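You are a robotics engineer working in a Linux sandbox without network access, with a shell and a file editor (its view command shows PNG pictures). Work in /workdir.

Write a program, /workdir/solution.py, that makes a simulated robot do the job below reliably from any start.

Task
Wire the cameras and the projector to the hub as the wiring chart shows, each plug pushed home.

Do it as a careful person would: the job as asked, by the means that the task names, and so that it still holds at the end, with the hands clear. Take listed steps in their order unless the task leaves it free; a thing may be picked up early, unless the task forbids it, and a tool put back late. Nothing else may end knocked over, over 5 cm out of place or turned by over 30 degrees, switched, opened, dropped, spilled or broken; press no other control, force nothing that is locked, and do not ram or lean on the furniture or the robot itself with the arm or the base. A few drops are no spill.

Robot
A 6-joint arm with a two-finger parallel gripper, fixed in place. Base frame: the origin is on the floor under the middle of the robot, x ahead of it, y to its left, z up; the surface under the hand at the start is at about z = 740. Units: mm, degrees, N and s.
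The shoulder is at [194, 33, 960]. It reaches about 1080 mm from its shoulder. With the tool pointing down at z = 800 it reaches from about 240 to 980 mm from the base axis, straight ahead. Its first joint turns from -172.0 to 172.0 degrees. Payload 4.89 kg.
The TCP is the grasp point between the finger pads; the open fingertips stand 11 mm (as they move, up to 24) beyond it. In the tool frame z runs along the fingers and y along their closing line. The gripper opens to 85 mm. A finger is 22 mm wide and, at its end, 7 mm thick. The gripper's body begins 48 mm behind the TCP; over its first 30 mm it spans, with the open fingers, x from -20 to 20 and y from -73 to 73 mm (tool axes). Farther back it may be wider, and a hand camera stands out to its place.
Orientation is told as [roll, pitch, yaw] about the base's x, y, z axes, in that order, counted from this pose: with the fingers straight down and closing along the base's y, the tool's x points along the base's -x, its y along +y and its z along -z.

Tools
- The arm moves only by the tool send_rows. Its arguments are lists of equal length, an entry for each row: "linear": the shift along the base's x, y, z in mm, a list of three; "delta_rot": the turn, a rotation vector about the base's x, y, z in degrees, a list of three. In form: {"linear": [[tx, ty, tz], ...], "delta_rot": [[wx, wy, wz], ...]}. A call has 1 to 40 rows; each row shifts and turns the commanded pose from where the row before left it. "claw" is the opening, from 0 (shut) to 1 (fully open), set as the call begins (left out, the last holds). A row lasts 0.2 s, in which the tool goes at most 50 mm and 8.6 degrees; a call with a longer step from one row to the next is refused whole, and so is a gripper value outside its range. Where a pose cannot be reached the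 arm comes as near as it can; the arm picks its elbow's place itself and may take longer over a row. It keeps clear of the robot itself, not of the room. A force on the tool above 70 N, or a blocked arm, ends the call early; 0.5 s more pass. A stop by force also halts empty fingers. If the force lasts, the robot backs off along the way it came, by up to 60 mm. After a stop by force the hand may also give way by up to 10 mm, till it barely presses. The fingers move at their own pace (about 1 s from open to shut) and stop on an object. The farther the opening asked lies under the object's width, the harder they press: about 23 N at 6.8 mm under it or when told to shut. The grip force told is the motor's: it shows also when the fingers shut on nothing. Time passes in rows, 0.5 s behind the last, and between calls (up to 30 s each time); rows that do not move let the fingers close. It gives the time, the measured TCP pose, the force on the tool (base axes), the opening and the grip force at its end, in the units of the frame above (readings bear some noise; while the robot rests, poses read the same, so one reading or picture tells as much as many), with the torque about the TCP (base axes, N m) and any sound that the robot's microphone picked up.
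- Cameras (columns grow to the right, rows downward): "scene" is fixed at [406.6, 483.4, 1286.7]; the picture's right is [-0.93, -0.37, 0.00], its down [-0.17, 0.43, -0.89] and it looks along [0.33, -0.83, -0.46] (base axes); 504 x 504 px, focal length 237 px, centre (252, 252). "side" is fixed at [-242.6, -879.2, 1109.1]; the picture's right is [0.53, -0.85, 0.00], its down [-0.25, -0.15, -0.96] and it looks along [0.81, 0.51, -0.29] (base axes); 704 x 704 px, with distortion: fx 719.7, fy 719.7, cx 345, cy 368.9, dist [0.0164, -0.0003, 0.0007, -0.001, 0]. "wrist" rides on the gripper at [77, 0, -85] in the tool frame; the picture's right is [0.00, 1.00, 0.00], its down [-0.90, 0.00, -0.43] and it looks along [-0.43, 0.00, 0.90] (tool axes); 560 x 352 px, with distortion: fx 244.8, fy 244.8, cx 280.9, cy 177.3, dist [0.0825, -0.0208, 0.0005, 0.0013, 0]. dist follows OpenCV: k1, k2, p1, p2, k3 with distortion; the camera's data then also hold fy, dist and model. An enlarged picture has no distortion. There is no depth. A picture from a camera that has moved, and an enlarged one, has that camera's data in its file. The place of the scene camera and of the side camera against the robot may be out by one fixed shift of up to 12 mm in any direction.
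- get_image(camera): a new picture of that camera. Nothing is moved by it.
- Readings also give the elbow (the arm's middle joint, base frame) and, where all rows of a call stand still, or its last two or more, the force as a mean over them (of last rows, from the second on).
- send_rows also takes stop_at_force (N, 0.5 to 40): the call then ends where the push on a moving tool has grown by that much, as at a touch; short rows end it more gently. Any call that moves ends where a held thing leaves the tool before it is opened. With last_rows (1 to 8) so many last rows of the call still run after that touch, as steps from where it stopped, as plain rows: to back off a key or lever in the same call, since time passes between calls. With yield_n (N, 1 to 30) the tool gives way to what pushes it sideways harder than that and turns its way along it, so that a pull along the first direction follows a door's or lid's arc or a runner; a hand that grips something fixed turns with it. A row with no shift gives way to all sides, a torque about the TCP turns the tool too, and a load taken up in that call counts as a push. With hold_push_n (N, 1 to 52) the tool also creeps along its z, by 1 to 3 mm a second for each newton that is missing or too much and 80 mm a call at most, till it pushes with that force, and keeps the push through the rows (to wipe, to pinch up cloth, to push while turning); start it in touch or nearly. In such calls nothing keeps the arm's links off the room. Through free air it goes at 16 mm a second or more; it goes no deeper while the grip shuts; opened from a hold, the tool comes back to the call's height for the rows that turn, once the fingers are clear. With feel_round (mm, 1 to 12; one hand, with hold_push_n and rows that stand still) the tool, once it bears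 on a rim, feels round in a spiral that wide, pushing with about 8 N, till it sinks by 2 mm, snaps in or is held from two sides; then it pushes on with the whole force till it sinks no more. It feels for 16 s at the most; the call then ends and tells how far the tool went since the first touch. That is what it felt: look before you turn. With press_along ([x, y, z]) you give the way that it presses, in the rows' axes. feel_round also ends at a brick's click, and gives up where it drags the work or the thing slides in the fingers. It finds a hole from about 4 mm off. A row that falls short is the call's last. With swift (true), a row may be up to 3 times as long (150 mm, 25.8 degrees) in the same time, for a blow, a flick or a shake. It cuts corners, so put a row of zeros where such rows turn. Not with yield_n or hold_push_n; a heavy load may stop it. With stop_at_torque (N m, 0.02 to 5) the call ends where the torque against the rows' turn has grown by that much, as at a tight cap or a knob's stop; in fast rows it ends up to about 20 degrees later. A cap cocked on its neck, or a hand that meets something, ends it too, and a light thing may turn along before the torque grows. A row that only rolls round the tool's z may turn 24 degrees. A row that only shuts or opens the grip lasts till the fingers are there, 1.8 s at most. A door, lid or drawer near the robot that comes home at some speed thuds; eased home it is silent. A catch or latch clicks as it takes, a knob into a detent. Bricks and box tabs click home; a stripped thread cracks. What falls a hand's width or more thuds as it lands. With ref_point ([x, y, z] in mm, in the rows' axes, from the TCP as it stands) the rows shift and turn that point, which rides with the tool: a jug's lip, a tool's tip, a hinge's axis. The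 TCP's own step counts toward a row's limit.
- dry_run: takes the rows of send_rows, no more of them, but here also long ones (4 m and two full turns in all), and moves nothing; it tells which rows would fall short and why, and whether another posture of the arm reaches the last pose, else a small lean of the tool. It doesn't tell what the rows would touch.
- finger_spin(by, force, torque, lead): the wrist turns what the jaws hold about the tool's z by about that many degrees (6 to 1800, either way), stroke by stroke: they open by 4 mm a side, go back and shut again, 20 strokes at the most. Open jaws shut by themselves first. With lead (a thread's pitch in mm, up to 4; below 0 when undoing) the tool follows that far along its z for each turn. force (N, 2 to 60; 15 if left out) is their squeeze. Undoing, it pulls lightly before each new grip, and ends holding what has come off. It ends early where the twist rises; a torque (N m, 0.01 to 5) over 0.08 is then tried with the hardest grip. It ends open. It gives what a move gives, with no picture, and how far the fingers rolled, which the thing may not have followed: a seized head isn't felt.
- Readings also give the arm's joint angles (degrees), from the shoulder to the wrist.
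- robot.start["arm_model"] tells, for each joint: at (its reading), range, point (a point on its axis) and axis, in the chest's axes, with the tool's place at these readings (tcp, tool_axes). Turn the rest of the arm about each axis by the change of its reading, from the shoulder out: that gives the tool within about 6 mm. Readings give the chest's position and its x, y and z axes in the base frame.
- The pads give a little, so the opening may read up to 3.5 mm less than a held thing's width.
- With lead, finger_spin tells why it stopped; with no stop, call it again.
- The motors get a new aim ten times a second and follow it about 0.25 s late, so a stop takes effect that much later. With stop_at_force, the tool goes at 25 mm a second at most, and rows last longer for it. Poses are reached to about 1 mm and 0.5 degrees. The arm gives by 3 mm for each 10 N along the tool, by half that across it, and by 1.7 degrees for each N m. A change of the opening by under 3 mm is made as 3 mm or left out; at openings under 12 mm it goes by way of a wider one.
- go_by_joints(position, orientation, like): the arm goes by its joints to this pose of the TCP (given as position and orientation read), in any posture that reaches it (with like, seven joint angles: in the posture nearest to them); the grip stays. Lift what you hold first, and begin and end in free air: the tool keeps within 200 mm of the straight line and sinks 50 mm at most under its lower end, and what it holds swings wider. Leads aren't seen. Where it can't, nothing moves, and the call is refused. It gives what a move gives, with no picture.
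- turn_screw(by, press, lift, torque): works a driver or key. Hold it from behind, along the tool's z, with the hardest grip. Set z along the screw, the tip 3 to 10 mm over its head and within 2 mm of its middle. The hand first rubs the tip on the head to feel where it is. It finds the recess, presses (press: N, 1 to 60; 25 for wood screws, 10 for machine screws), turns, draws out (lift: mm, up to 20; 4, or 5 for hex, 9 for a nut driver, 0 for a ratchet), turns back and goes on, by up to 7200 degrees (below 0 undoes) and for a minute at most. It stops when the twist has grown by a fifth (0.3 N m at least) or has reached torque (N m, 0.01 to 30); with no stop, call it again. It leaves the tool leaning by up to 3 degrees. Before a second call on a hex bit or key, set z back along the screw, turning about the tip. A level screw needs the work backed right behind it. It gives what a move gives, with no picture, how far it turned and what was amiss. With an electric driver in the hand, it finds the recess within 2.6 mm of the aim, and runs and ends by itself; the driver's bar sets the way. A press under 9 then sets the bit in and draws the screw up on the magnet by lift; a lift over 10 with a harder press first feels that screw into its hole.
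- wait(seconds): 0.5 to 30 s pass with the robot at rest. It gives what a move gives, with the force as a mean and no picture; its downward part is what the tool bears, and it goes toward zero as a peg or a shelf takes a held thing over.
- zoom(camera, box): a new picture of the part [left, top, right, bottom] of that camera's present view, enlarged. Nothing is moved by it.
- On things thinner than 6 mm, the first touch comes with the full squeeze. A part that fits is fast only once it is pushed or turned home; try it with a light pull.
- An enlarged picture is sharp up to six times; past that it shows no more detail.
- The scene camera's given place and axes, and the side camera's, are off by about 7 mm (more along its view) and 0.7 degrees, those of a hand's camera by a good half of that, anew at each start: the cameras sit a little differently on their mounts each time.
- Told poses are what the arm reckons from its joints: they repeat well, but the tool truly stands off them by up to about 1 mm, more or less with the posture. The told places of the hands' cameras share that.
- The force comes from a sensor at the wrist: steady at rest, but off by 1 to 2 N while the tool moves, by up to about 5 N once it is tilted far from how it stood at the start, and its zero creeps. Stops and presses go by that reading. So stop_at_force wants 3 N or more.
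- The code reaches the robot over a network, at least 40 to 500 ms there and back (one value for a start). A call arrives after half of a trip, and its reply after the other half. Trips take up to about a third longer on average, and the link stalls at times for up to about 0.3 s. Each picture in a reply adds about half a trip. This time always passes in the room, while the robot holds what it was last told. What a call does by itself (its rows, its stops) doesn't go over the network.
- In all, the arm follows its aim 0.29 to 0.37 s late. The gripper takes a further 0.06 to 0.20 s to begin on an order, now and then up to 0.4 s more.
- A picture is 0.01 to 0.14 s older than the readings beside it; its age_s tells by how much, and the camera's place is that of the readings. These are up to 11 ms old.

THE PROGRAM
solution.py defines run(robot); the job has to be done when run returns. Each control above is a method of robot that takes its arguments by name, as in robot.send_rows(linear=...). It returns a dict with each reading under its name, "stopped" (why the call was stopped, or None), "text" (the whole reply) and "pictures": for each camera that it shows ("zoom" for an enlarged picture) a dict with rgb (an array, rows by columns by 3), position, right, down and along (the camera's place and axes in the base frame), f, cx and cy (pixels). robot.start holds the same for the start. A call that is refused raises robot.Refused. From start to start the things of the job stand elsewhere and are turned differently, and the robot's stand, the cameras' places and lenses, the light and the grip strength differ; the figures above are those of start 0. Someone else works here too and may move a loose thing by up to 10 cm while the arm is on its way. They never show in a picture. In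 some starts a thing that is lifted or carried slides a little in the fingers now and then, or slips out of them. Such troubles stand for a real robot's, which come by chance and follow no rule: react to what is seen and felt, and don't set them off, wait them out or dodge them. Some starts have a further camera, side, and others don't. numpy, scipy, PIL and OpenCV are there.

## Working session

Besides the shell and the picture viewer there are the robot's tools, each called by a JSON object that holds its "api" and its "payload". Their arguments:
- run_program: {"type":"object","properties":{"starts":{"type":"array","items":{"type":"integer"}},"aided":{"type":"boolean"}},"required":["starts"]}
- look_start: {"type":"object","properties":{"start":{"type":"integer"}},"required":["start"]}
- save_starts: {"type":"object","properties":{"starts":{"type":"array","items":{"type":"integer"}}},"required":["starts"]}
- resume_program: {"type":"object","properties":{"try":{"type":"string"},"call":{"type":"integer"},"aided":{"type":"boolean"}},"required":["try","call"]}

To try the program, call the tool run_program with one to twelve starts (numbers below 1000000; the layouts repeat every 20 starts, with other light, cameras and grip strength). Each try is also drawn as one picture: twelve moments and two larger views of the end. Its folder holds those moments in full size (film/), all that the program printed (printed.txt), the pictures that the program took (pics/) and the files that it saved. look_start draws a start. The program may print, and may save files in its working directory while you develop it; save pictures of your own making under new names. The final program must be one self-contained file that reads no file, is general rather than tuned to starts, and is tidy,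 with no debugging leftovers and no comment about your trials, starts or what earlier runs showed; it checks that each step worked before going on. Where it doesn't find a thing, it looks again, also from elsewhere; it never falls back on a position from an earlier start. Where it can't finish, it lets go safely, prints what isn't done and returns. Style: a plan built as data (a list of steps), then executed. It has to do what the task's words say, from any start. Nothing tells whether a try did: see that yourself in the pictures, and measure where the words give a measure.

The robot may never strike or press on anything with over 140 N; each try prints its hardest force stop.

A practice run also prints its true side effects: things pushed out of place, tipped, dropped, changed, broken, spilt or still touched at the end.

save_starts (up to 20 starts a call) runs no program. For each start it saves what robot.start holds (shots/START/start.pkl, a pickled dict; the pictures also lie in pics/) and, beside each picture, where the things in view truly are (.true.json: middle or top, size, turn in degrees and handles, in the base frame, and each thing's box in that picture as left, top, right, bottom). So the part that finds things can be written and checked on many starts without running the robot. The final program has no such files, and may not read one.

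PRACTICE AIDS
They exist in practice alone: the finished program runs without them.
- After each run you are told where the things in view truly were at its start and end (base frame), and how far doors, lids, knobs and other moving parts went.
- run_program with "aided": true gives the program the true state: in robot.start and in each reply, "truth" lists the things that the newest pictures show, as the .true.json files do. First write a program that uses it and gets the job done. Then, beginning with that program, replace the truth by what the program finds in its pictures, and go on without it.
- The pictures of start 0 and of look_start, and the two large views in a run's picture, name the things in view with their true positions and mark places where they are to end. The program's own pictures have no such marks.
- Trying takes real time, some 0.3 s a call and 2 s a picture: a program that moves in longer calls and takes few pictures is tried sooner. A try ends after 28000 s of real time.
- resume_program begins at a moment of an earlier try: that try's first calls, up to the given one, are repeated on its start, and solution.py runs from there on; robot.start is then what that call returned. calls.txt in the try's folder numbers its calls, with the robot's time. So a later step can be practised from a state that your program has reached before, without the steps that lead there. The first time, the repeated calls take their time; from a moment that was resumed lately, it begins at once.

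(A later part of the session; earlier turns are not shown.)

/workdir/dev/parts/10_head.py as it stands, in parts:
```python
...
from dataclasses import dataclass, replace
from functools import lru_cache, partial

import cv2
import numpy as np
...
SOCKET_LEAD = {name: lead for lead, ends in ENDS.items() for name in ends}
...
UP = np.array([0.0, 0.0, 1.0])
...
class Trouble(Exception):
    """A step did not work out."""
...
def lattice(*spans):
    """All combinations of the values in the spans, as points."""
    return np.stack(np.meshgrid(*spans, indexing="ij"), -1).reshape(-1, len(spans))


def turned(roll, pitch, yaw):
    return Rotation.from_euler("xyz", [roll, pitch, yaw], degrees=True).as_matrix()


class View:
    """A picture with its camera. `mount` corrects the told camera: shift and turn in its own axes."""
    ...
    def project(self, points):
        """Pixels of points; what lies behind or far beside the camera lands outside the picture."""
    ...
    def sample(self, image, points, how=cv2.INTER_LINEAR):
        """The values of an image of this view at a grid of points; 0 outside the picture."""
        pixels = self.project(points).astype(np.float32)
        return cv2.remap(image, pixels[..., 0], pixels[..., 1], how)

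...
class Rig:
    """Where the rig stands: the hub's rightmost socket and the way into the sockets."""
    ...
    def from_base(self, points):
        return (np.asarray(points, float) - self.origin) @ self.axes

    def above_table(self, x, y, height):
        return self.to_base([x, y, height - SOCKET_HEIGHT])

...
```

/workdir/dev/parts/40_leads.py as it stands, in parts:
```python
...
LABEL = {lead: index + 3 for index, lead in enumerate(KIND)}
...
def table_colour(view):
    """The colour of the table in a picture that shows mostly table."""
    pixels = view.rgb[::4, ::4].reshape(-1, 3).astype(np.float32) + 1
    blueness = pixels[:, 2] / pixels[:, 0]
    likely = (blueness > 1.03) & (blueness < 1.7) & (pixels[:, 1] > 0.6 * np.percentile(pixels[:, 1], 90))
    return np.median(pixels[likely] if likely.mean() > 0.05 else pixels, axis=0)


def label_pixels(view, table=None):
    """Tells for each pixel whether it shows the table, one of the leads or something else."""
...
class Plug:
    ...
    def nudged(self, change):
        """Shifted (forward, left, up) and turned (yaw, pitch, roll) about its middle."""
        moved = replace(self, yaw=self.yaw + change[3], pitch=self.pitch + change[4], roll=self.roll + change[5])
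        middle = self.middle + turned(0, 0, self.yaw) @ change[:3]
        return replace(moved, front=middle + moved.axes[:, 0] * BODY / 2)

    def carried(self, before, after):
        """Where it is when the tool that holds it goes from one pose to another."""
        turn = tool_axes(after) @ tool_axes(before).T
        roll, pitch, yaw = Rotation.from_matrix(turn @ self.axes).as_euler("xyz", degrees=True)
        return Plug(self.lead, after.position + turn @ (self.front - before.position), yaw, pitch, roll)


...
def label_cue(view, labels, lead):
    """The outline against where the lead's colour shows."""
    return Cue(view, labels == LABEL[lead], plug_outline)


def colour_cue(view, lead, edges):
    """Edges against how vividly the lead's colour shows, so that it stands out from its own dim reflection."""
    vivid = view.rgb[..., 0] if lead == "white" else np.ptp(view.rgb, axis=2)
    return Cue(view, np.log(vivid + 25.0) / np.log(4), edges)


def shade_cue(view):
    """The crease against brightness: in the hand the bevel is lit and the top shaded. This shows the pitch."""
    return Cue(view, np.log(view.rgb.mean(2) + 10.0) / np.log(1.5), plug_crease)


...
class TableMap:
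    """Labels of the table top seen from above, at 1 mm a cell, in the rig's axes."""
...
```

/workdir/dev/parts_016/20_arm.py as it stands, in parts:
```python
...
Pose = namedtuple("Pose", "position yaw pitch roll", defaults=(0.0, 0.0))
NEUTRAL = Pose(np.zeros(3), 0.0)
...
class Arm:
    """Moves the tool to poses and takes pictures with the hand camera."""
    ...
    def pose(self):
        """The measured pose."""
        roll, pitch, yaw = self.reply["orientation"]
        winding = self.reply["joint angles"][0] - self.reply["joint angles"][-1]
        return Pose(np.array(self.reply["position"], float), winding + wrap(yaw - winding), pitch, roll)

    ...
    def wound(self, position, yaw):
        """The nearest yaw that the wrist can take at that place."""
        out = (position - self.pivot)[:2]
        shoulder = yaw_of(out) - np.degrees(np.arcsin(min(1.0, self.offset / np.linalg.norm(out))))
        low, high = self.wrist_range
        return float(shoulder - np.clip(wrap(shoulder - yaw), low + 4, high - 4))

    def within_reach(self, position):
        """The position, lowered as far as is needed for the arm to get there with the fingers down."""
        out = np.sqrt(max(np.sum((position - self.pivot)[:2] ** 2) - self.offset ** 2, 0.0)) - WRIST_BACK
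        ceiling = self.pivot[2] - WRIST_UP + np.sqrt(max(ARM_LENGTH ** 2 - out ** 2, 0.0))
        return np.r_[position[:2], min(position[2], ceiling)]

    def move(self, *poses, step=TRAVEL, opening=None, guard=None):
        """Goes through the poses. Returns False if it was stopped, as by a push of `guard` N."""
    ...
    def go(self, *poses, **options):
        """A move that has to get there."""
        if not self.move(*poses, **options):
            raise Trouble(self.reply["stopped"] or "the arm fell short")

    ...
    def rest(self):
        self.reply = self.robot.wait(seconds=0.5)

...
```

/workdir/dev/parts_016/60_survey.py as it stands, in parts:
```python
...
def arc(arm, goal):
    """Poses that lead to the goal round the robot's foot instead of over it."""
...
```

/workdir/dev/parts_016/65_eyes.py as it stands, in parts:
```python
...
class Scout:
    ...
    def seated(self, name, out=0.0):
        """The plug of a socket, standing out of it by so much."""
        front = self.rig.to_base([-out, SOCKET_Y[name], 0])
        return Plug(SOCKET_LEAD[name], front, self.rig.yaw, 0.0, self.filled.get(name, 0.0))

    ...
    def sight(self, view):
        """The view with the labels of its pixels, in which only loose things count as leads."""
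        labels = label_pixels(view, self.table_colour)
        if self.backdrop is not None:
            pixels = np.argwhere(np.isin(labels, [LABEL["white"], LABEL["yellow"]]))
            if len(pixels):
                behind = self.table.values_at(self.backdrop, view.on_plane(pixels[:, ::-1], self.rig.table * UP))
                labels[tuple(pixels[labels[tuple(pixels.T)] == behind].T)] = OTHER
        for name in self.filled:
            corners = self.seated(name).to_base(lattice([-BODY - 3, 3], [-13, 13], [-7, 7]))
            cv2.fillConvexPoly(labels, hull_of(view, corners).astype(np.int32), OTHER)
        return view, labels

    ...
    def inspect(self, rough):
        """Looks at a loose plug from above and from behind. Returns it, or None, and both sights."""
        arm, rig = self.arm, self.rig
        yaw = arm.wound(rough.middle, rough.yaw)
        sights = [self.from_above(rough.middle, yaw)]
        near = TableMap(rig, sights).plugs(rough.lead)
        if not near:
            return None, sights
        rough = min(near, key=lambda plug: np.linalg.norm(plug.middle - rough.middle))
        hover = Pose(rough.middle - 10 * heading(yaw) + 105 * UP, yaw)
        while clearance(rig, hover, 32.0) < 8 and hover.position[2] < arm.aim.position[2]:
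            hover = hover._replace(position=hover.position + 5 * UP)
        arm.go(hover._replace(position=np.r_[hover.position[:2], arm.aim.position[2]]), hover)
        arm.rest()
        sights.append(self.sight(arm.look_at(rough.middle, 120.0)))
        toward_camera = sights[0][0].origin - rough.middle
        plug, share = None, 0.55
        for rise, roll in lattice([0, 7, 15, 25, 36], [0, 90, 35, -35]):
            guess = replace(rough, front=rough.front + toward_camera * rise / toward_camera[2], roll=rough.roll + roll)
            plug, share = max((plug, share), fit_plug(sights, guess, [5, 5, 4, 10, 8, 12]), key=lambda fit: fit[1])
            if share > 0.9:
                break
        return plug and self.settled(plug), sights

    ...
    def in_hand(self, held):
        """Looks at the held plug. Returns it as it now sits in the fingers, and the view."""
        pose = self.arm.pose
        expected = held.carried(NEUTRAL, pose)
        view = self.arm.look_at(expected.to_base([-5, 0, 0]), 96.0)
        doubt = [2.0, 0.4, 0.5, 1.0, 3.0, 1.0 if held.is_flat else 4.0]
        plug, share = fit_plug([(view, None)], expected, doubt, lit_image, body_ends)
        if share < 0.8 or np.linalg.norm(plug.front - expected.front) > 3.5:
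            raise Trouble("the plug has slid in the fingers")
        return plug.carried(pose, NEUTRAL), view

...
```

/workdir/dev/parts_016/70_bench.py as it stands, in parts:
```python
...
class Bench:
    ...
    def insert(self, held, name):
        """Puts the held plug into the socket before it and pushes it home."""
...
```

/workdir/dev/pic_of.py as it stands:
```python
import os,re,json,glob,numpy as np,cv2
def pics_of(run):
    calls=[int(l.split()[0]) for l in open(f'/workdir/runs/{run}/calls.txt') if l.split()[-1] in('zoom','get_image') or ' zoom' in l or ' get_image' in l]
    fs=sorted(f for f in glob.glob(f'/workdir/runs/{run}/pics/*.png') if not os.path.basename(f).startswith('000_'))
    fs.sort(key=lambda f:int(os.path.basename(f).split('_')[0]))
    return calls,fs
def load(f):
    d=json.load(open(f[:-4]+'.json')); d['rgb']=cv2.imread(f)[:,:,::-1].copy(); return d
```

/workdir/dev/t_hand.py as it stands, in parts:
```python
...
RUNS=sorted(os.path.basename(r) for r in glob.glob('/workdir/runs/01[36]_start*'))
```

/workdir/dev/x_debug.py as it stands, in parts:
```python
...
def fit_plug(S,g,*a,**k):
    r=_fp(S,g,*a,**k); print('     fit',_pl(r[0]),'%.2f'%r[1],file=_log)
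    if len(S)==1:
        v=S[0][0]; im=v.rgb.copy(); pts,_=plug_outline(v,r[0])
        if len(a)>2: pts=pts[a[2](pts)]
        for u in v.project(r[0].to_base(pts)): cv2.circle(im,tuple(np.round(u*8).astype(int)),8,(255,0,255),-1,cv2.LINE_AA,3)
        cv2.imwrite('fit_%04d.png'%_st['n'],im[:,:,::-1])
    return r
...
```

View /workdir/pics/m.png

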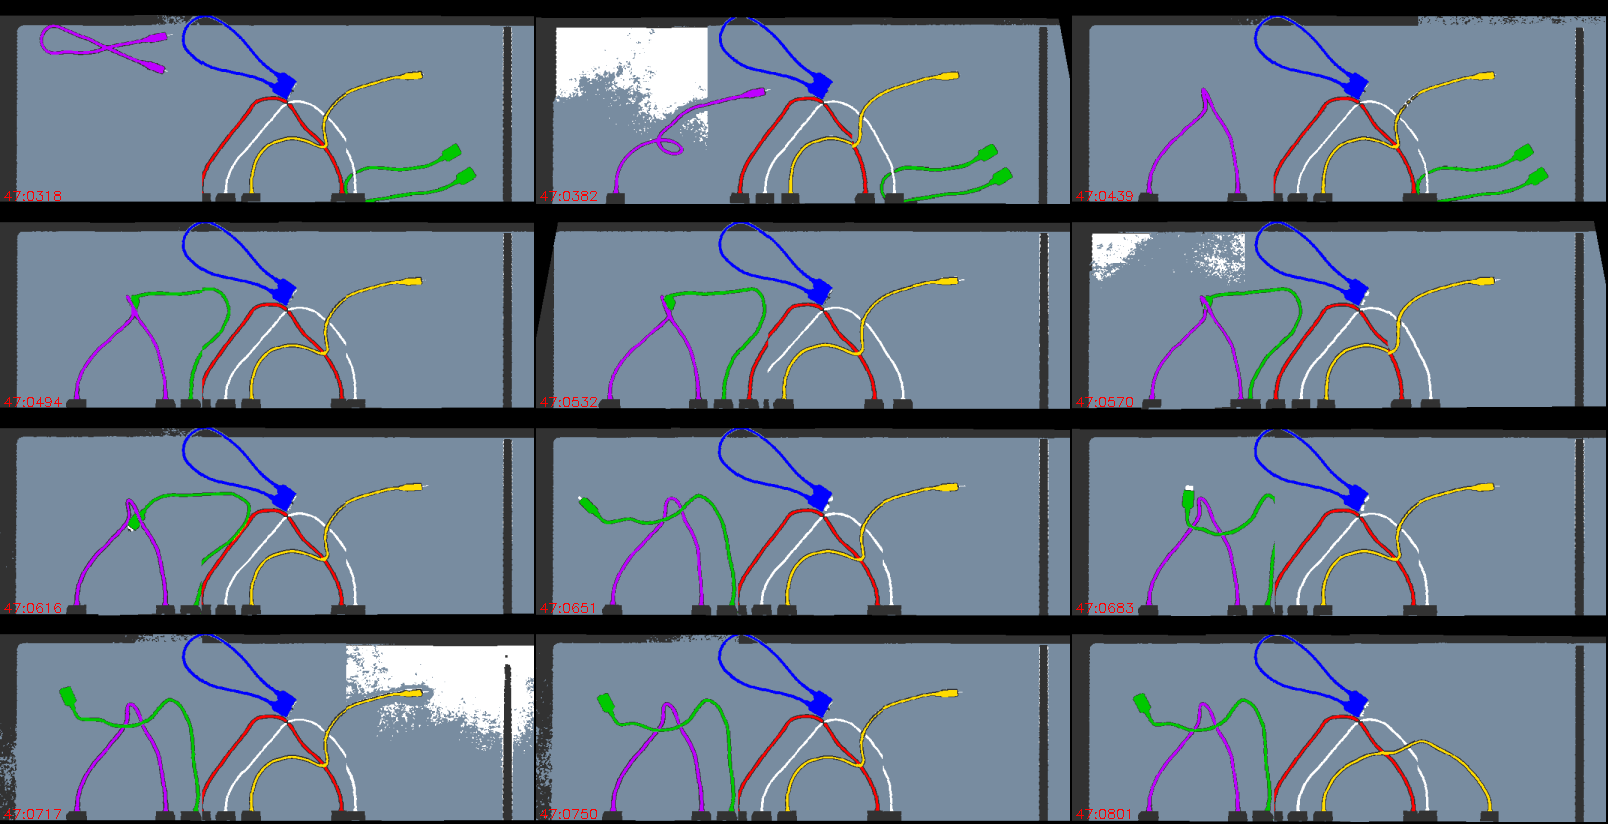

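```bash
cd /workdir; python3 - <<'E'
p='dev/parts/65_eyes.py'; s=open(p).read()
s=s.replace('''            plug, share = max((plug, share), fit_plug(sights, guess, [5, 5, 4, 10, 8, 12]), key=lambda fit: fit[1])
''','''            plug, share = max((plug, share), fit_plug(cues, guess, [5, 5, 4, 10, 8, 12]), key=itemgetter(1))
''')
s=s.replace('''        toward_camera = sights[0][0].origin - rough.middle
''','''        cues = [label_cue(view, labels, rough.lead) for view, labels in sights]
        toward_camera = sights[0][0].origin - rough.middle
''')
old=s[s.index("        doubt = [2.0, 0.4, 0.5"):s.index("        return plug.carried(pose, NEUTRAL), view")]
new='''        cues = [colour_cue(view, held.lead, plug_ends), shade_cue(view)]
        doubt = [2.0, 0.4, 0.7, 1.0, 6.0, 1.0 if held.is_flat else 4.0]
        plug, share = fit_plug(cues, expected, doubt)
        tipped, tipped_share = fit_plug(cues, expected.nudged([0, 0, 0, 0, -14, 0]), doubt)
        if tipped_share > share + 0.04:
            plug, share = tipped, tipped_share
        if share < 0.7 or np.linalg.norm(plug.front - expected.front) > 4 or abs(plug.pitch - expected.pitch) > 10:
            raise Trouble("the plug has slid in the fingers")
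'''
s=s.replace(old,new)
s=s.replace('''            labels = label_pixels(view, self.table_colour)
            for out in (1.5, 6.0, 11.0):
                guess = self.seated(name, out)
                plug, share = fit_plug([(view, None)], guess, [4, 1, 0.1, 2, 1, 1 if guess.is_flat else 15], lit_image)
''','''            labels = label_pixels(view, self.table_colour)
            cue = colour_cue(view, SOCKET_LEAD[name], plug_outline)
            for out in (1.5, 6.0, 11.0):
                guess = self.seated(name, out)
                plug, share = fit_plug([cue], guess, [4, 1, 0.1, 2, 1, 1 if guess.is_flat else 15])
''')
open(p,'w').write(s)
p='dev/parts/10_head.py'; s=open(p).read()
s=s.replace("from functools import lru_cache, partial\n","from functools import lru_cache, partial\nfrom operator import itemgetter\n")
open(p,'w').write(s)
p='dev/x_debug.py'; s=open(p).read()
old=s[s.index("    if len(S)==1:"):s.index("        for u in v.project(r[0]")]
new='''    if len({id(c.view) for c in S})==1:
        v=S[0].view; im=v.rgb.copy(); pts=np.vstack([c.edges(v,r[0])[0] for c in S])
'''
s=s.replace(old,new)
open(p,'w').write(s)
E
cat > dev/x_t2.py <<'E'

import pickle
def run(robot):
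    arm=Arm(robot); d=pickle.load(open('/workdir/runs/016_start47/rig.pkl','rb')); rig=Rig(d['origin'],d['yaw'])
    print(robot.start['arm_model'], arm.pivot, arm.offset)
    def show(tag):
        print(tag,'aim',np.round(rig.from_base(arm.aim.position)+[0,0,45],1),'at',np.round(rig.from_base(arm.pose.position)+[0,0,45],1),np.round(arm.pose[1:],1),arm.reply['joint angles'],arm.reply['stopped'],'|',[l for l in arm.reply['text'].split('\n') if not any(l.startswith(k) for k in('time','position','orient','contact','torque','grip','joint','elbow','chest'))])
    p=rig.above_table(-200,-134,250); arm.go(*arc(arm,Pose(p,arm.wound(p,rig.yaw)))); arm.rest(); show('start')
    for x,h in ((-60,150),(-20,125),(-20,150),(-20,125),(-20,165),(-20,125),(-20,200),(-20,125),(-100,150)):
        p=rig.above_table(x,-134,h); ok=arm.move(Pose(p,arm.aim.yaw)); show('%d %d %s ceil %.0f'%(x,h,ok,arm.within_reach(p+500*UP)[2]-740)); arm.rest(); show('   rest')
E
dev/build.sh dev/x_t2.py
python3 - <<'E'
import sys; sys.path.insert(0,'/workdir/dev')
exec(open('/workdir/dev/t_hand.py').read())
c,f=pics_of('016_start47'); m=dict(zip(c,f))
for k in m:
    if 366<k<383 or 560<k<571 or 705<k<718 or 428<k<440:
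        im=load(m[k])['rgb']; print(k,np.median(im.reshape(-1,3),0),np.round((im>=253).mean((0,1)),2),table_colour(View(load(m[k]))))
E
```

```text
372 [228. 253. 255.] [0.24 0.5  0.83] [226. 252. 256.]
373 [231. 254. 255.] [0.24 0.61 0.83] [228. 254. 256.]
374 [219. 243. 255.] [0.18 0.2  0.81] [217. 242. 256.]
375 [240. 255. 255.] [0.24 0.77 0.84] [237. 255. 256.]
378 [218. 241. 255.] [0.04 0.05 0.75] [218. 242. 256.]
381 [247. 255. 255.] [0.23 0.75 0.77] [238. 255. 256.]
382 [204. 226. 251.] [0.02 0.01 0.39] [205. 228. 253.]
431 [244. 254. 255.] [0.16 0.73 0.8 ] [238. 255. 256.]
432 [241. 254. 255.] [0.12 0.72 0.79] [238. 255. 256.]
433 [228. 252. 255.] [0.07 0.46 0.77] [228. 253. 256.]
434 [231. 253. 255.] [0.07 0.56 0.78] [231. 254. 256.]
437 [232. 254. 255.] [0.08 0.63 0.75] [233. 255. 256.]
438 [232. 254. 255.] [0.09 0.63 0.75] [232. 255. 256.]
439 [210. 234. 254.] [0.03 0.01 0.67] [211. 235. 255.]
561 [220. 244. 255.] [0.2  0.22 0.8 ] [217. 242. 256.]
562 [229. 253. 255.] [0.25 0.56 0.82] [227. 253. 256.]
565 [230. 253. 255.] [0.07 0.54 0.78] [230. 254. 256.]
566 [222. 246. 255.] [0.06 0.16 0.75] [222. 246. 256.]
567 [210. 233. 254.] [0.02 0.02 0.68] [211. 234. 255.]
570 [212. 236. 254.] [0.04 0.02 0.71] [213. 237. 255.]
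706 [220. 244. 255.] [0.15 0.17 0.78] [218. 244. 256.]
707 [221. 245. 255.] [0.16 0.19 0.79] [219. 245. 256.]
708 [208. 231. 254.] [0.01 0.01 0.65] [209. 232. 255.]
711 [220. 244. 255.] [0.06 0.1  0.75] [220. 245. 256.]
714 [226. 252. 255.] [0.08 0.43 0.76] [227. 252. 256.]
715 [231. 254. 255.] [0.08 0.61 0.76] [231. 255. 256.]
716 [227. 253. 255.] [0.08 0.5  0.76] [228. 254. 256.]
717 [239. 254. 255.] [0.09 0.74 0.77] [239. 255. 256.]
```

{"api": "run_program", "payload": {"starts": [47]}}

```text
start 47: the program ran to its end; ended at 27 s after 20 calls; force stops 0; side effects: none; picture: runs/017_start47/film.png
truly, at the start (base frame, mm): blue lead middle [297.0, -555.0, 744.0]; blue plug middle [386.0, -482.0, 745.0], turned -63.0 degrees; blue plug middle [407.0, -523.0, 745.0], turned -63.0 degrees; yellow lead middle [196.0, -782.0, 744.0]; yellow plug middle [296.0, -720.0, 745.0], turned 126.0 degrees; yellow plug middle [305.0, -753.0, 746.0], turned 99.0 degrees; white lead middle [473.0, -424.0, 743.0]; white plug middle [538.0, -327.0, 746.0], turned -45.0 degrees; white plug middle [571.0, -360.0, 746.0], turned -45.0 degrees; red lead middle [252.0, -654.0, 743.0]; red plug middle [332.0, -563.0, 746.0], turned -52.0 degrees; red plug middle [353.0, -605.0, 746.0], turned -50.0 degrees; green lead middle [647.0, -503.0, 743.0]; green plug middle [678.0, -399.0, 745.0], turned -14.0 degrees; green plug middle [722.0, -410.0, 745.0], turned -14.0 degrees; purple lead middle [118.0, -697.0, 745.0]
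truly, at the end (base frame, mm): blue lead middle [297.0, -555.0, 744.0]; blue plug middle [386.0, -482.0, 745.0], turned -63.0 degrees; blue plug middle [407.0, -523.0, 745.0], turned -63.0 degrees; yellow lead middle [196.0, -782.0, 744.0]; yellow plug middle [296.0, -720.0, 745.0], turned 126.0 degrees; yellow plug middle [305.0, -753.0, 746.0], turned 99.0 degrees; white lead middle [473.0, -424.0, 743.0]; white plug middle [538.0, -327.0, 746.0], turned -45.0 degrees; white plug middle [571.0, -360.0, 746.0], turned -45.0 degrees; red lead middle [252.0, -654.0, 743.0]; red plug middle [332.0, -563.0, 746.0], turned -52.0 degrees; red plug middle [353.0, -605.0, 746.0], turned -50.0 degrees; green lead middle [647.0, -503.0, 743.0]; green plug middle [678.0, -399.0, 745.0], turned -14.0 degrees; green plug middle [722.0, -410.0, 745.0], turned -14.0 degrees; purple lead middle [118.0, -697.0, 745.0]
ean force: [-0.09, 0.43, -0.39]']
-20 150 True ceil -22 aim [ -20. -134.  150.] at [ -21.1 -133.3  150.3] [-45.   -0.3  -0.1] [-84.0, 76.9, 0.0, 2.1, 79.2, 90.0, -39.0] None | []
   rest aim [ -20. -134.  150.] at [ -21.2 -133.3  149.9] [-45.   -0.2  -0.1] [-84.0, 76.9, 0.0, 2.1, 79.2, 90.0, -39.0] None | ['mean force: [-0.19, -0.36, -0.34]']
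-20 125 True ceil -22 aim [ -20. -134.  125.] at [ -20.3 -133.6  125.8] [-45.   -0.1   0. ] [-84.0, 74.8, 0.0, 9.8, 84.7, 89.9, -39.0] None | []
   rest aim [ -20. -134.  125.] at [ -20.1 -133.8  124.9] [-45.   -0.1   0. ] [-84.0, 74.8, 0.0, 10.0, 84.9, 89.9, -39.0] None | ['mean force: [0.12, -0.13, 0.06]']
-20 165 True ceil -22 aim [ -20. -134.  165.] at [ -21.7 -132.6  154.8] [-45.   -0.3  -0.1] [-84.0, 76.9, 0.0, 1.4, 78.6, 90.0, -39.0] None | ['out of reach, approached as far as the arm can: row 1 (row 1: joint 3 at its end (1 is at the shoulder); short by 11.0 mm and 0.0 degrees)']
   rest aim [ -20. -134.  165.] at [ -21.7 -132.6  154.7] [-45.   -0.2  -0.1] [-84.0, 76.9, 0.0, 1.4, 78.6, 89.9, -39.0] None | ['mean force: [-0.48, 0.06, -0.72]']
-20 125 True ceil -22 aim [ -20. -134.  125.] at [ -22.2 -132.6  114.8] [-45.   -0.2  -0.1] [-84.0, 72.6, 0.0, 16.0, 88.9, 89.9, -39.0] None | []
   rest aim [ -20. -134.  125.] at [ -22.2 -132.6  114.6] [-45.   -0.2  -0.1] [-84.0, 72.6, 0.0, 16.2, 89.0, 89.9, -39.0] None | ['mean force: [-0.29, 0.02, -0.14]']
-20 200 False ceil -22 aim [ -22.5 -132.3  165.9] at [ -22.5 -132.3  165.9] [-45.   -0.5  -0.4] [-84.0, 76.2, 0.0, 1.2, 78.1, 90.0, -39.0] None | ['out of reach, approached as far as the arm can: row 2 (row 2: joint 3 at its end (1 is at the shoulder); short by 24.0 mm and 0.0 degrees)']
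   rest aim [ -22.5 -132.3  165.9] at [ -22.7 -132.4  165.8] [-45.   -0.5  -0.3] [-84.0, 76.2, 0.0, 1.2, 78.0, 89.9, -39.0] None | ['mean force: [0.46, -0.01, -0.58]']
-20 125 True ceil -22 aim [ -20. -134.  125.] at [ -20.6 -133.3  125.7] [-45.    0.   -0.1] [-83.9, 74.5, 0.0, 10.4, 85.0, 90.1, -38.9] None | []
   rest aim [ -20. -134.  125.] at [ -20.4 -133.4  125.2] [-45.    0.   -0.2] [-83.9, 74.5, 0.0, 10.6, 85.2, 90.1, -38.9] None | ['mean force: [0.35, 0.03, -0.25]']
-100 150 True ceil 274 aim [-100. -134.  150.] at [-100.9 -133.6  149.7] [-45.   -0.1   0. ] [-87.4, 54.6, 0.0, 46.4, 101.0, 89.9, -42.4] None | []
   rest aim [-100. -134.  150.] at [-100.8 -133.7  149.8] [-45.    0.1   0. ] [-87.4, 54.7, 0.0, 46.2, 100.8, 90.1, -42.4] None | ['mean force: [0.38, -0.25, -0.62]']
```

```bash
cd /workdir; head -8 runs/017_start47/printed.txt | cut -c1-1500; sed -n '/^\[332 629s\] lifted/,/^\[342 678s\] in_hand/p' runs/016_start47/log.txt | cut -c1-150; python3 - <<'E'
import pickle,numpy as np,glob,json
for n in range(20):
    try: s=pickle.load(open(f'/workdir/shots/{n}/start.pkl','rb'))
    except Exception as e: print(n,e); continue
    print(n,np.round(s['chest position']),np.round(s['arm_model']['point'][0]),end=' | ')
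print(s.keys())
for r in sorted(glob.glob('/workdir/runs/01[0-6]*/rig.pkl')):
    d=pickle.load(open(r,'rb')); y=np.radians(d['yaw'])
    s=d['origin']+(-134)*np.array([-np.sin(y),np.cos(y),0]); s2=d['origin']+(464)*np.array([-np.sin(y),np.cos(y),0])
    print(r.split('/')[3],d['origin'].round(),round(d['yaw']),np.linalg.norm(s[:2]).round(),np.linalg.norm(s2[:2]).round())
E
```

```text
{'at': [-109.09, -2.1, 0.0, 97.75, 95.68, 90.01, -109.09], 'range': [[-170.0, 170.0], [-95.0, 112.0], [0.0, 0.0], [2.0, 164.0], [-66.0, 273.0], [-170.0, 170.0], [-175.0, 175.0]], 'point': [[60.0, 0.0, 0.0], [190.4, -45.1, 0.0], [190.4, -45.1, 0.0], [71.7, 12.4, 424.7], [-55.9, -356.2, 386.1], [64.1, -397.8, 386.1], [31.4, -492.3, 286.1]], 'axis': [[0.0, 0.0, 1.0], [0.945, -0.3271, 0.0], [0.0, 0.0, 0.0], [0.945, -0.3271, 0.0], [-0.945, 0.3271, 0.0], [0.3271, 0.945, -0.0004], [-0.0003, -0.0003, -1.0]], 'slides': [False, False, False, False, False, False, False], 'tcp': [31.4, -492.3, 144.0], 'tool_axes': [[-1.0, 0.0001, 0.0003], [0.0001, 1.0, -0.0003], [-0.0003, -0.0003, -1.0]]} [ 5.99e+01 -1.00e-01  9.60e+02] 134.00433
start aim [-200. -134.  250.] at [-200.  -133.9  250.1] [-45.    0.    0.2] [-92.6, 38.2, 0.0, 60.8, 98.9, 89.9, -47.6] None | ['mean force: [-0.26, 0.6, -0.73]']
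-60 150 True ceil 170 aim [ -60. -134.  150.] at [ -60.2 -133.2  150.1] [-45.    0.2   0.2] [-85.6, 62.2, 0.0, 31.5, 93.5, 89.9, -40.6] None | []
   rest aim [ -60. -134.  150.] at [ -60.4 -133.4  150.2] [-45.    0.    0.2] [-85.6, 62.0, 0.0, 31.9, 93.8, 89.8, -40.6] None | ['mean force: [0.39, -0.44, -0.17]']
-20 125 True ceil -22 aim [ -20. -134.  125.] at [ -20.4 -133.4  124.6] [-45.    0.    0.1] [-84.0, 75.0, 0.0, 9.5, 84.5, 89.9, -39.0] None | []
   rest aim [ -20. -134.  125.] at [ -20.3 -133.6  124.9] [-45.    0.    0.1] [-84.0, 75.0, 0.0, 9.7, 84.6, 89.9, -39.0] None | ['mean force: [-0.09, 0.43, -0.39]']
-20 150 True ceil -22 aim [ -20. -134.  150.] at [ -21.1 -133.3  150.3] [-45.   -0.3  -0.1] [-84.0, 76.9, 0.0, 2.1, 79.2, 90.0, -39.0] None | []
   rest aim [ -20. -134.  150.] at [ -21.2 -133.3  149.9] [-45.   -0.2  -0.1] [-84.0, 76.9, 0.0, 2.1, 79.2, 90.0, -39.0] None | ['mean force: [-0.19, -0.36, -0.34]']
[332 629s] lifted_way [-166.0, 73.0, 5.0] room 60
[340 677s] bring F [-0.1, 0.4, -0.1]
     . 341 wait [-39.1, -133.91, 63.32] [0.1, 0.2, -0.1] F [-0.1, 0.3, 0.3] w 10.9 
     fit purple([-35.3, -134.6, 43.7] y0 p-1.3 r0.9) 0.99
[342 678s] in_hand purple([17.84, -0.66, -19.23] y0.4 p-1.5 r0.8)
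0 [  0.   0. 960.] [60.  0.  0.] | 1 [ -0.   0. 960.] [60.  0.  0.] | 2 [  0.  -0. 960.] [60.  0.  0.] | 3 [ -0.   0. 960.] [60.  0.  0.] | 4 [  0.   0. 960.] [60.  0.  0.] | 5 [ -0.  -0. 960.] [60.  0.  0.] | 6 [  0.   0. 960.] [60.  0.  0.] | 7 [ -0.   0. 960.] [60.  0.  0.] | 8 [  0.  -0. 960.] [60.  0.  0.] | 9 [  0.  -0. 960.] [60.  0.  0.] | 10 [  0.  -0. 960.] [60.  0.  0.] | 11 [ -0.  -0. 960.] [60.  0.  0.] | 12 [ -0.  -0. 960.] [60.  0.  0.] | 13 [ -0.  -0. 960.] [60.  0.  0.] | 14 [ -0.   0. 960.] [60.  0.  0.] | 15 [ -0.  -0. 960.] [60.  0.  0.] | 16 [  0.   0. 960.] [60.  0.  0.] | 17 [ -0.   0. 960.] [60.  0.  0.] | 18 [ -0.   0. 960.] [60.  0.  0.] | 19 [  0.  -0. 960.] [60.  0.  0.] | dict_keys(['stopped', 'text', 'time_s', 'position', 'orientation', 'contact_force', 'torque', 'grip_width', 'grip_force', 'joint angles', 'elbow', 'chest position', 'chest axes', 'pictures', 'arm_model'])
010_start1 [ 327. -729.  786.] -45 856.0 768.0
010_start2 [ 504. -695.  785.] -45 889.0 909.0
010_start4 [ 397. -659.  784.] -45 812.0 797.0
010_start9 [ 433. -765.  785.] -45 924.0 878.0
011_start0 [ 468. -659.  785.] -45 841.0 862.0
011_start2 [ 504. -695.  785.] -45 890.0 910.0
012_start1 [ 327. -729.  786.] -45 856.0 767.0
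012_start2 [ 505. -695.  785.] -45 889.0 910.0
012_start4 [ 397. -659.  785.] -45 812.0 797.0
012_start9 [ 433. -766.  785.] -45 925.0 878.0
013_start21 [ 327. -731.  785.] -45 857.0 769.0
013_start22 [ 504. -695.  784.] -45 889.0 909.0
013_start24 [ 398. -658.  784.] -45 812.0 797.0
013_start29 [ 434. -766.  785.] -45 925.0 879.0
013_start3 [ 504. -695.  785.] -45 889.0 909.0
013_start5 [ 468. -660.  786.] -45 842.0 863.0
016_start46 [ 363. -694.  785.] -45 834.0 782.0
016_start47 [ 397. -801.  785.] -45 946.0 866.0
016_start48 [ 398. -589.  786.] -45 747.0 772.0
016_start50 [ 291. -695.  785.] -45 814.0 720.0
016_start51 [ 364. -765.  786.] -45 901.0 818.0
016_start52 [ 504. -695.  785.] -45 889.0 910.0
016_start53 [ 504. -624.  785.] -45 827.0 883.0
016_start54 [ 363. -695.  786.] -45 834.0 782.0
016_start55 [ 504. -624.  786.] -45 828.0 884.0
016_start56 [ 433. -765.  785.] -45 924.0 878.0
016_start57 [ 503. -625.  785.] -45 827.0 883.0
016_start58 [ 504. -765.  785.] -45 952.0 940.0
```

```bash
cd /workdir; cat > /tmp/b.py <<'E'
exec(open('/workdir/dev/t_hand.py').read())
out=[];W=[]
for run in RUNS:
    c,f=pics_of(run); m=dict(zip(c,f)); d=pickle.load(open(f'/workdir/runs/{run}/rig.pkl','rb')); rig=Rig(d['origin'],d['yaw'])
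    shared=[]; rows=[]
    for k in c[12:]:
        v=View(load(m[k]),d['mount']); h=v.origin[2]-rig.table; t=table_colour(v)
        if h>330: shared.append(t)
        elif h>215 and h<235 and abs(rig.from_base(v.origin)[0])>0: rows.append((k,h,t,v))
    s=np.median(shared,0)
    r=np.array([t/s/np.mean(t/s) for k,h,t,v in rows]); e=np.array([np.mean(t/s) for k,h,t,v in rows])
    print(run,s,len(rows),'cast',np.round(np.percentile(r[:,0]/r[:,2],[0,10,50,90,100]),3),'expo',np.round(np.percentile(e,[0,50,100]),2))
E
python3 /tmp/b.py
```

```text
013_start21 [220. 235. 251.] 13 cast [0.977 0.981 0.995 1.01  1.012] expo [0.91 0.95 1.03]
013_start22 [173.  195.  219.5] 15 cast [0.987 0.989 1.002 1.01  1.02 ] expo [0.93 0.99 1.07]
013_start24 [204.  219.  231.5] 47 cast [0.967 0.97  0.985 1.004 1.01 ] expo [0.64 0.86 1.01]
013_start29 [207. 222. 243.] 15 cast [0.954 0.974 0.991 1.004 1.006] expo [0.89 0.99 1.04]
013_start3 [204.5 224.5 248. ] 19 cast [0.945 0.965 0.984 0.998 1.009] expo [0.8  0.96 1.04]
013_start5 [163. 188. 215.] 13 cast [0.931 0.969 0.986 0.997 1.   ] expo [0.92 1.02 1.06]
016_start46 [196. 214. 237.] 13 cast [0.984 0.986 0.998 1.009 1.045] expo [0.89 0.99 1.08]
016_start47 [222. 248. 256.] 70 cast [0.885 0.945 1.    1.05  1.086] expo [0.91 1.   1.04]
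016_start48 [205. 237. 256.] 12 cast [0.922 0.933 0.983 1.004 1.039] expo [0.85 0.99 1.03]
016_start50 [189. 214. 247.] 12 cast [0.95  0.973 0.991 1.003 1.009] expo [0.92 0.98 1.03]
016_start51 [204. 224. 255.] 41 cast [0.93  0.936 0.95  1.011 1.069] expo [0.71 0.89 1.06]
016_start52 [188. 218. 255.] 12 cast [0.93  0.98  0.99  1.032 1.086] expo [0.88 0.98 1.07]
016_start53 [201. 228. 253.] 17 cast [0.957 0.975 0.997 1.047 1.067] expo [0.74 0.96 1.06]
016_start54 [191. 207. 228.] 12 cast [0.937 0.973 0.994 1.001 1.002] expo [0.85 0.99 1.07]
016_start55 [203. 225. 254.] 19 cast [0.933 0.964 0.987 1.022 1.046] expo [0.73 0.99 1.04]
016_start56 [218.5 242.5 256. ] 18 cast [0.923 0.956 0.995 1.03  1.053] expo [0.95 1.   1.03]
016_start57 [201. 227. 254.] 19 cast [0.934 0.966 0.991 1.007 1.027] expo [0.87 0.99 1.03]
016_start58 [197. 229. 255.] 15 cast [0.935 0.954 0.975 1.024 1.047] expo [0.89 0.97 1.04]
```

View /workdir/start0/pics/000_side.png

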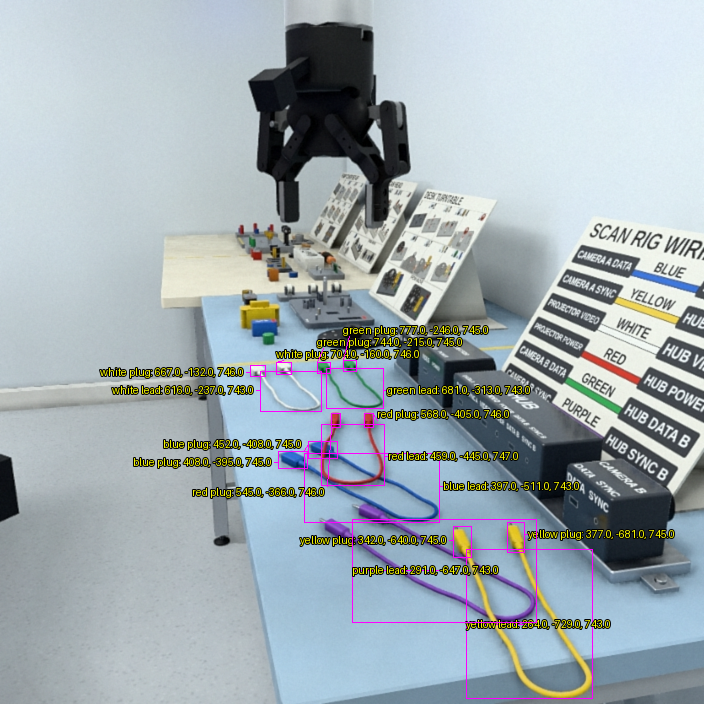

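```bash
cd /workdir; cat > /tmp/b.py <<'E'
exec(open('/workdir/dev/t_hand.py').read())
for run in RUNS:
    c,f=pics_of(run); m=dict(zip(c,f)); d=pickle.load(open(f'/workdir/runs/{run}/rig.pkl','rb')); rig=Rig(d['origin'],d['yaw'])
    L=open(f'/workdir/runs/{run}/log.txt').read().split('\n'); lead=None; casts=[]
    shared=np.median([table_colour(View(load(m[k]))) for k in c[12:] if load(m[k])['position'][2]-rig.table>330][:9],0)
    for i,l in enumerate(L):
        g=re.search(r'loose_ends (\w+)\(',l)
        if g: lead=g[1]
        g=re.match(r'\[(\d+) \d+s\] gap',l)
        if g and int(g[1]) in m:
            t=table_colour(View(load(m[int(g[1])])))/shared; casts.append([t[0]/t[2],t.mean()])
        g=re.match(r'\[(\d+) \d+s\] least_crowded (\[.*\]) y(\S+) p0 r0 open 14',l)
        if g and int(g[1]) in m:
            v=View(load(m[int(g[1])]),d['mount'])
            nxt=[x for x in L[i+1:i+4] if x.startswith('[')][0]
            if 'take' not in nxt: continue
            T=TableMap(rig,[(v,label_pixels(v))]); p=eval(g[2]); pos=rig.above_table(*p); yaw=float(g[3])+rig.yaw
            local=lattice(np.arange(-12,13),np.arange(-6,6.01,0.25),[0]); pts=pos*[1,1,0]+UP*(rig.table+2)+local@turned(0,0,yaw).T
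            lab=v.sample(label_pixels(v),pts[:,None],cv2.INTER_NEAREST)
            print(run,g[1],lead,'width %.2f'%((lab==LABEL[lead]).sum()/100),'cam h %.0f'%(v.origin[2]-rig.table),nxt[-40:])
    print('   gap casts',np.round(np.min(casts,0),2),np.round(np.max(casts,0),2))
E
python3 /tmp/b.py
```

```text
   gap casts [0.94 0.63] [0.97 0.89]
013_start22 607 blue width 4.33 cam h 223 4.0] y-84 p0 r0 open 14 felt -0.66 w 3.6
   gap casts [0.96 0.66] [1.01 0.87]
013_start24 635 yellow width 4.19 cam h 232 4.0] y126 p0 r0 open 14 felt -0.43 w 2.8
   gap casts [0.97 0.64] [0.99 0.9 ]
013_start29 567 blue width 4.33 cam h 219 24.0] y72 p0 r0 open 14 felt -0.71 w 2.9
   gap casts [0.94 0.63] [1.   0.94]
013_start3 68 red width 4.04 cam h 220 24.0] y84 p0 r0 open 14 felt -0.98 w 2.8
013_start3 602 blue width 4.29 cam h 221 24.0] y95 p0 r0 open 14 felt -0.78 w 3.2
   gap casts [0.93 0.68] [0.97 0.93]
   gap casts [0.92 0.72] [1.22 1.07]
   gap casts [0.95 0.65] [1.   0.95]
016_start47 510 green width 5.76 cam h 217 e fingers shut to 0.0 mm instead of 4 mm
016_start47 545 green width 5.30 cam h 218 e fingers shut to 0.0 mm instead of 4 mm
016_start47 585 green width 4.49 cam h 218 .0] y-120 p0 r0 open 14 felt -0.68 w 2.3
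016_start47 622 green width 4.21 cam h 219 4.0] y-90 p0 r0 open 14 felt -0.68 w 3.3
016_start47 655 green width 4.34 cam h 218 24.0] y-77 p0 r0 open 14 felt 0.00 w 2.3
016_start47 686 green width 4.26 cam h 219 4.0] y-158 p0 r0 open 14 felt 0.00 w 2.6
016_start47 721 green width 4.57 cam h 219 .0] y-112 p0 r0 open 14 felt -0.68 w 2.0
016_start47 817 blue width 4.44 cam h 219 24.0] y72 p0 r0 open 14 felt -0.68 w 2.6
016_start47 1028 green width 4.30 cam h 219 4.0] y-82 p0 r0 open 14 felt -0.68 w 2.3
016_start47 1069 green width 4.37 cam h 218 .0] y-118 p0 r0 open 14 felt -0.68 w 2.0
016_start47 1114 green width 4.47 cam h 218 .0] y-112 p0 r0 open 14 felt -0.68 w 2.3
016_start47 1161 green width 4.34 cam h 218 .0] y-101 p0 r0 open 14 felt -0.68 w 2.0
   gap casts [0.88 0.69] [0.94 0.94]
   gap casts [0.89 0.7 ] [0.95 0.96]
   gap casts [0.94 0.71] [1.   0.95]
016_start51 645 blue width 4.27 cam h 233 24.0] y95 p0 r0 open 14 felt -1.33 w 3.2
   gap casts [0.92 0.7 ] [0.97 0.92]
   gap casts [0.92 0.78] [0.97 0.92]
   gap casts [0.95 0.67] [1.   0.89]
   gap casts [0.92 0.65] [0.96 1.  ]
016_start55 598 green width 4.08 cam h 229 4.0] y-26 p0 r0 open 14 felt -0.72 w 3.3
   gap casts [0.93 0.66] [0.98 0.96]
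   gap casts [0.88 0.69] [0.95 0.96]
016_start57 535 green width 4.13 cam h 225 4.0] y-26 p0 r0 open 14 felt -0.65 w 3.1
   gap casts [0.94 0.65] [0.99 0.95]
   gap casts [0.91 0.7 ] [0.96 0.93]
```

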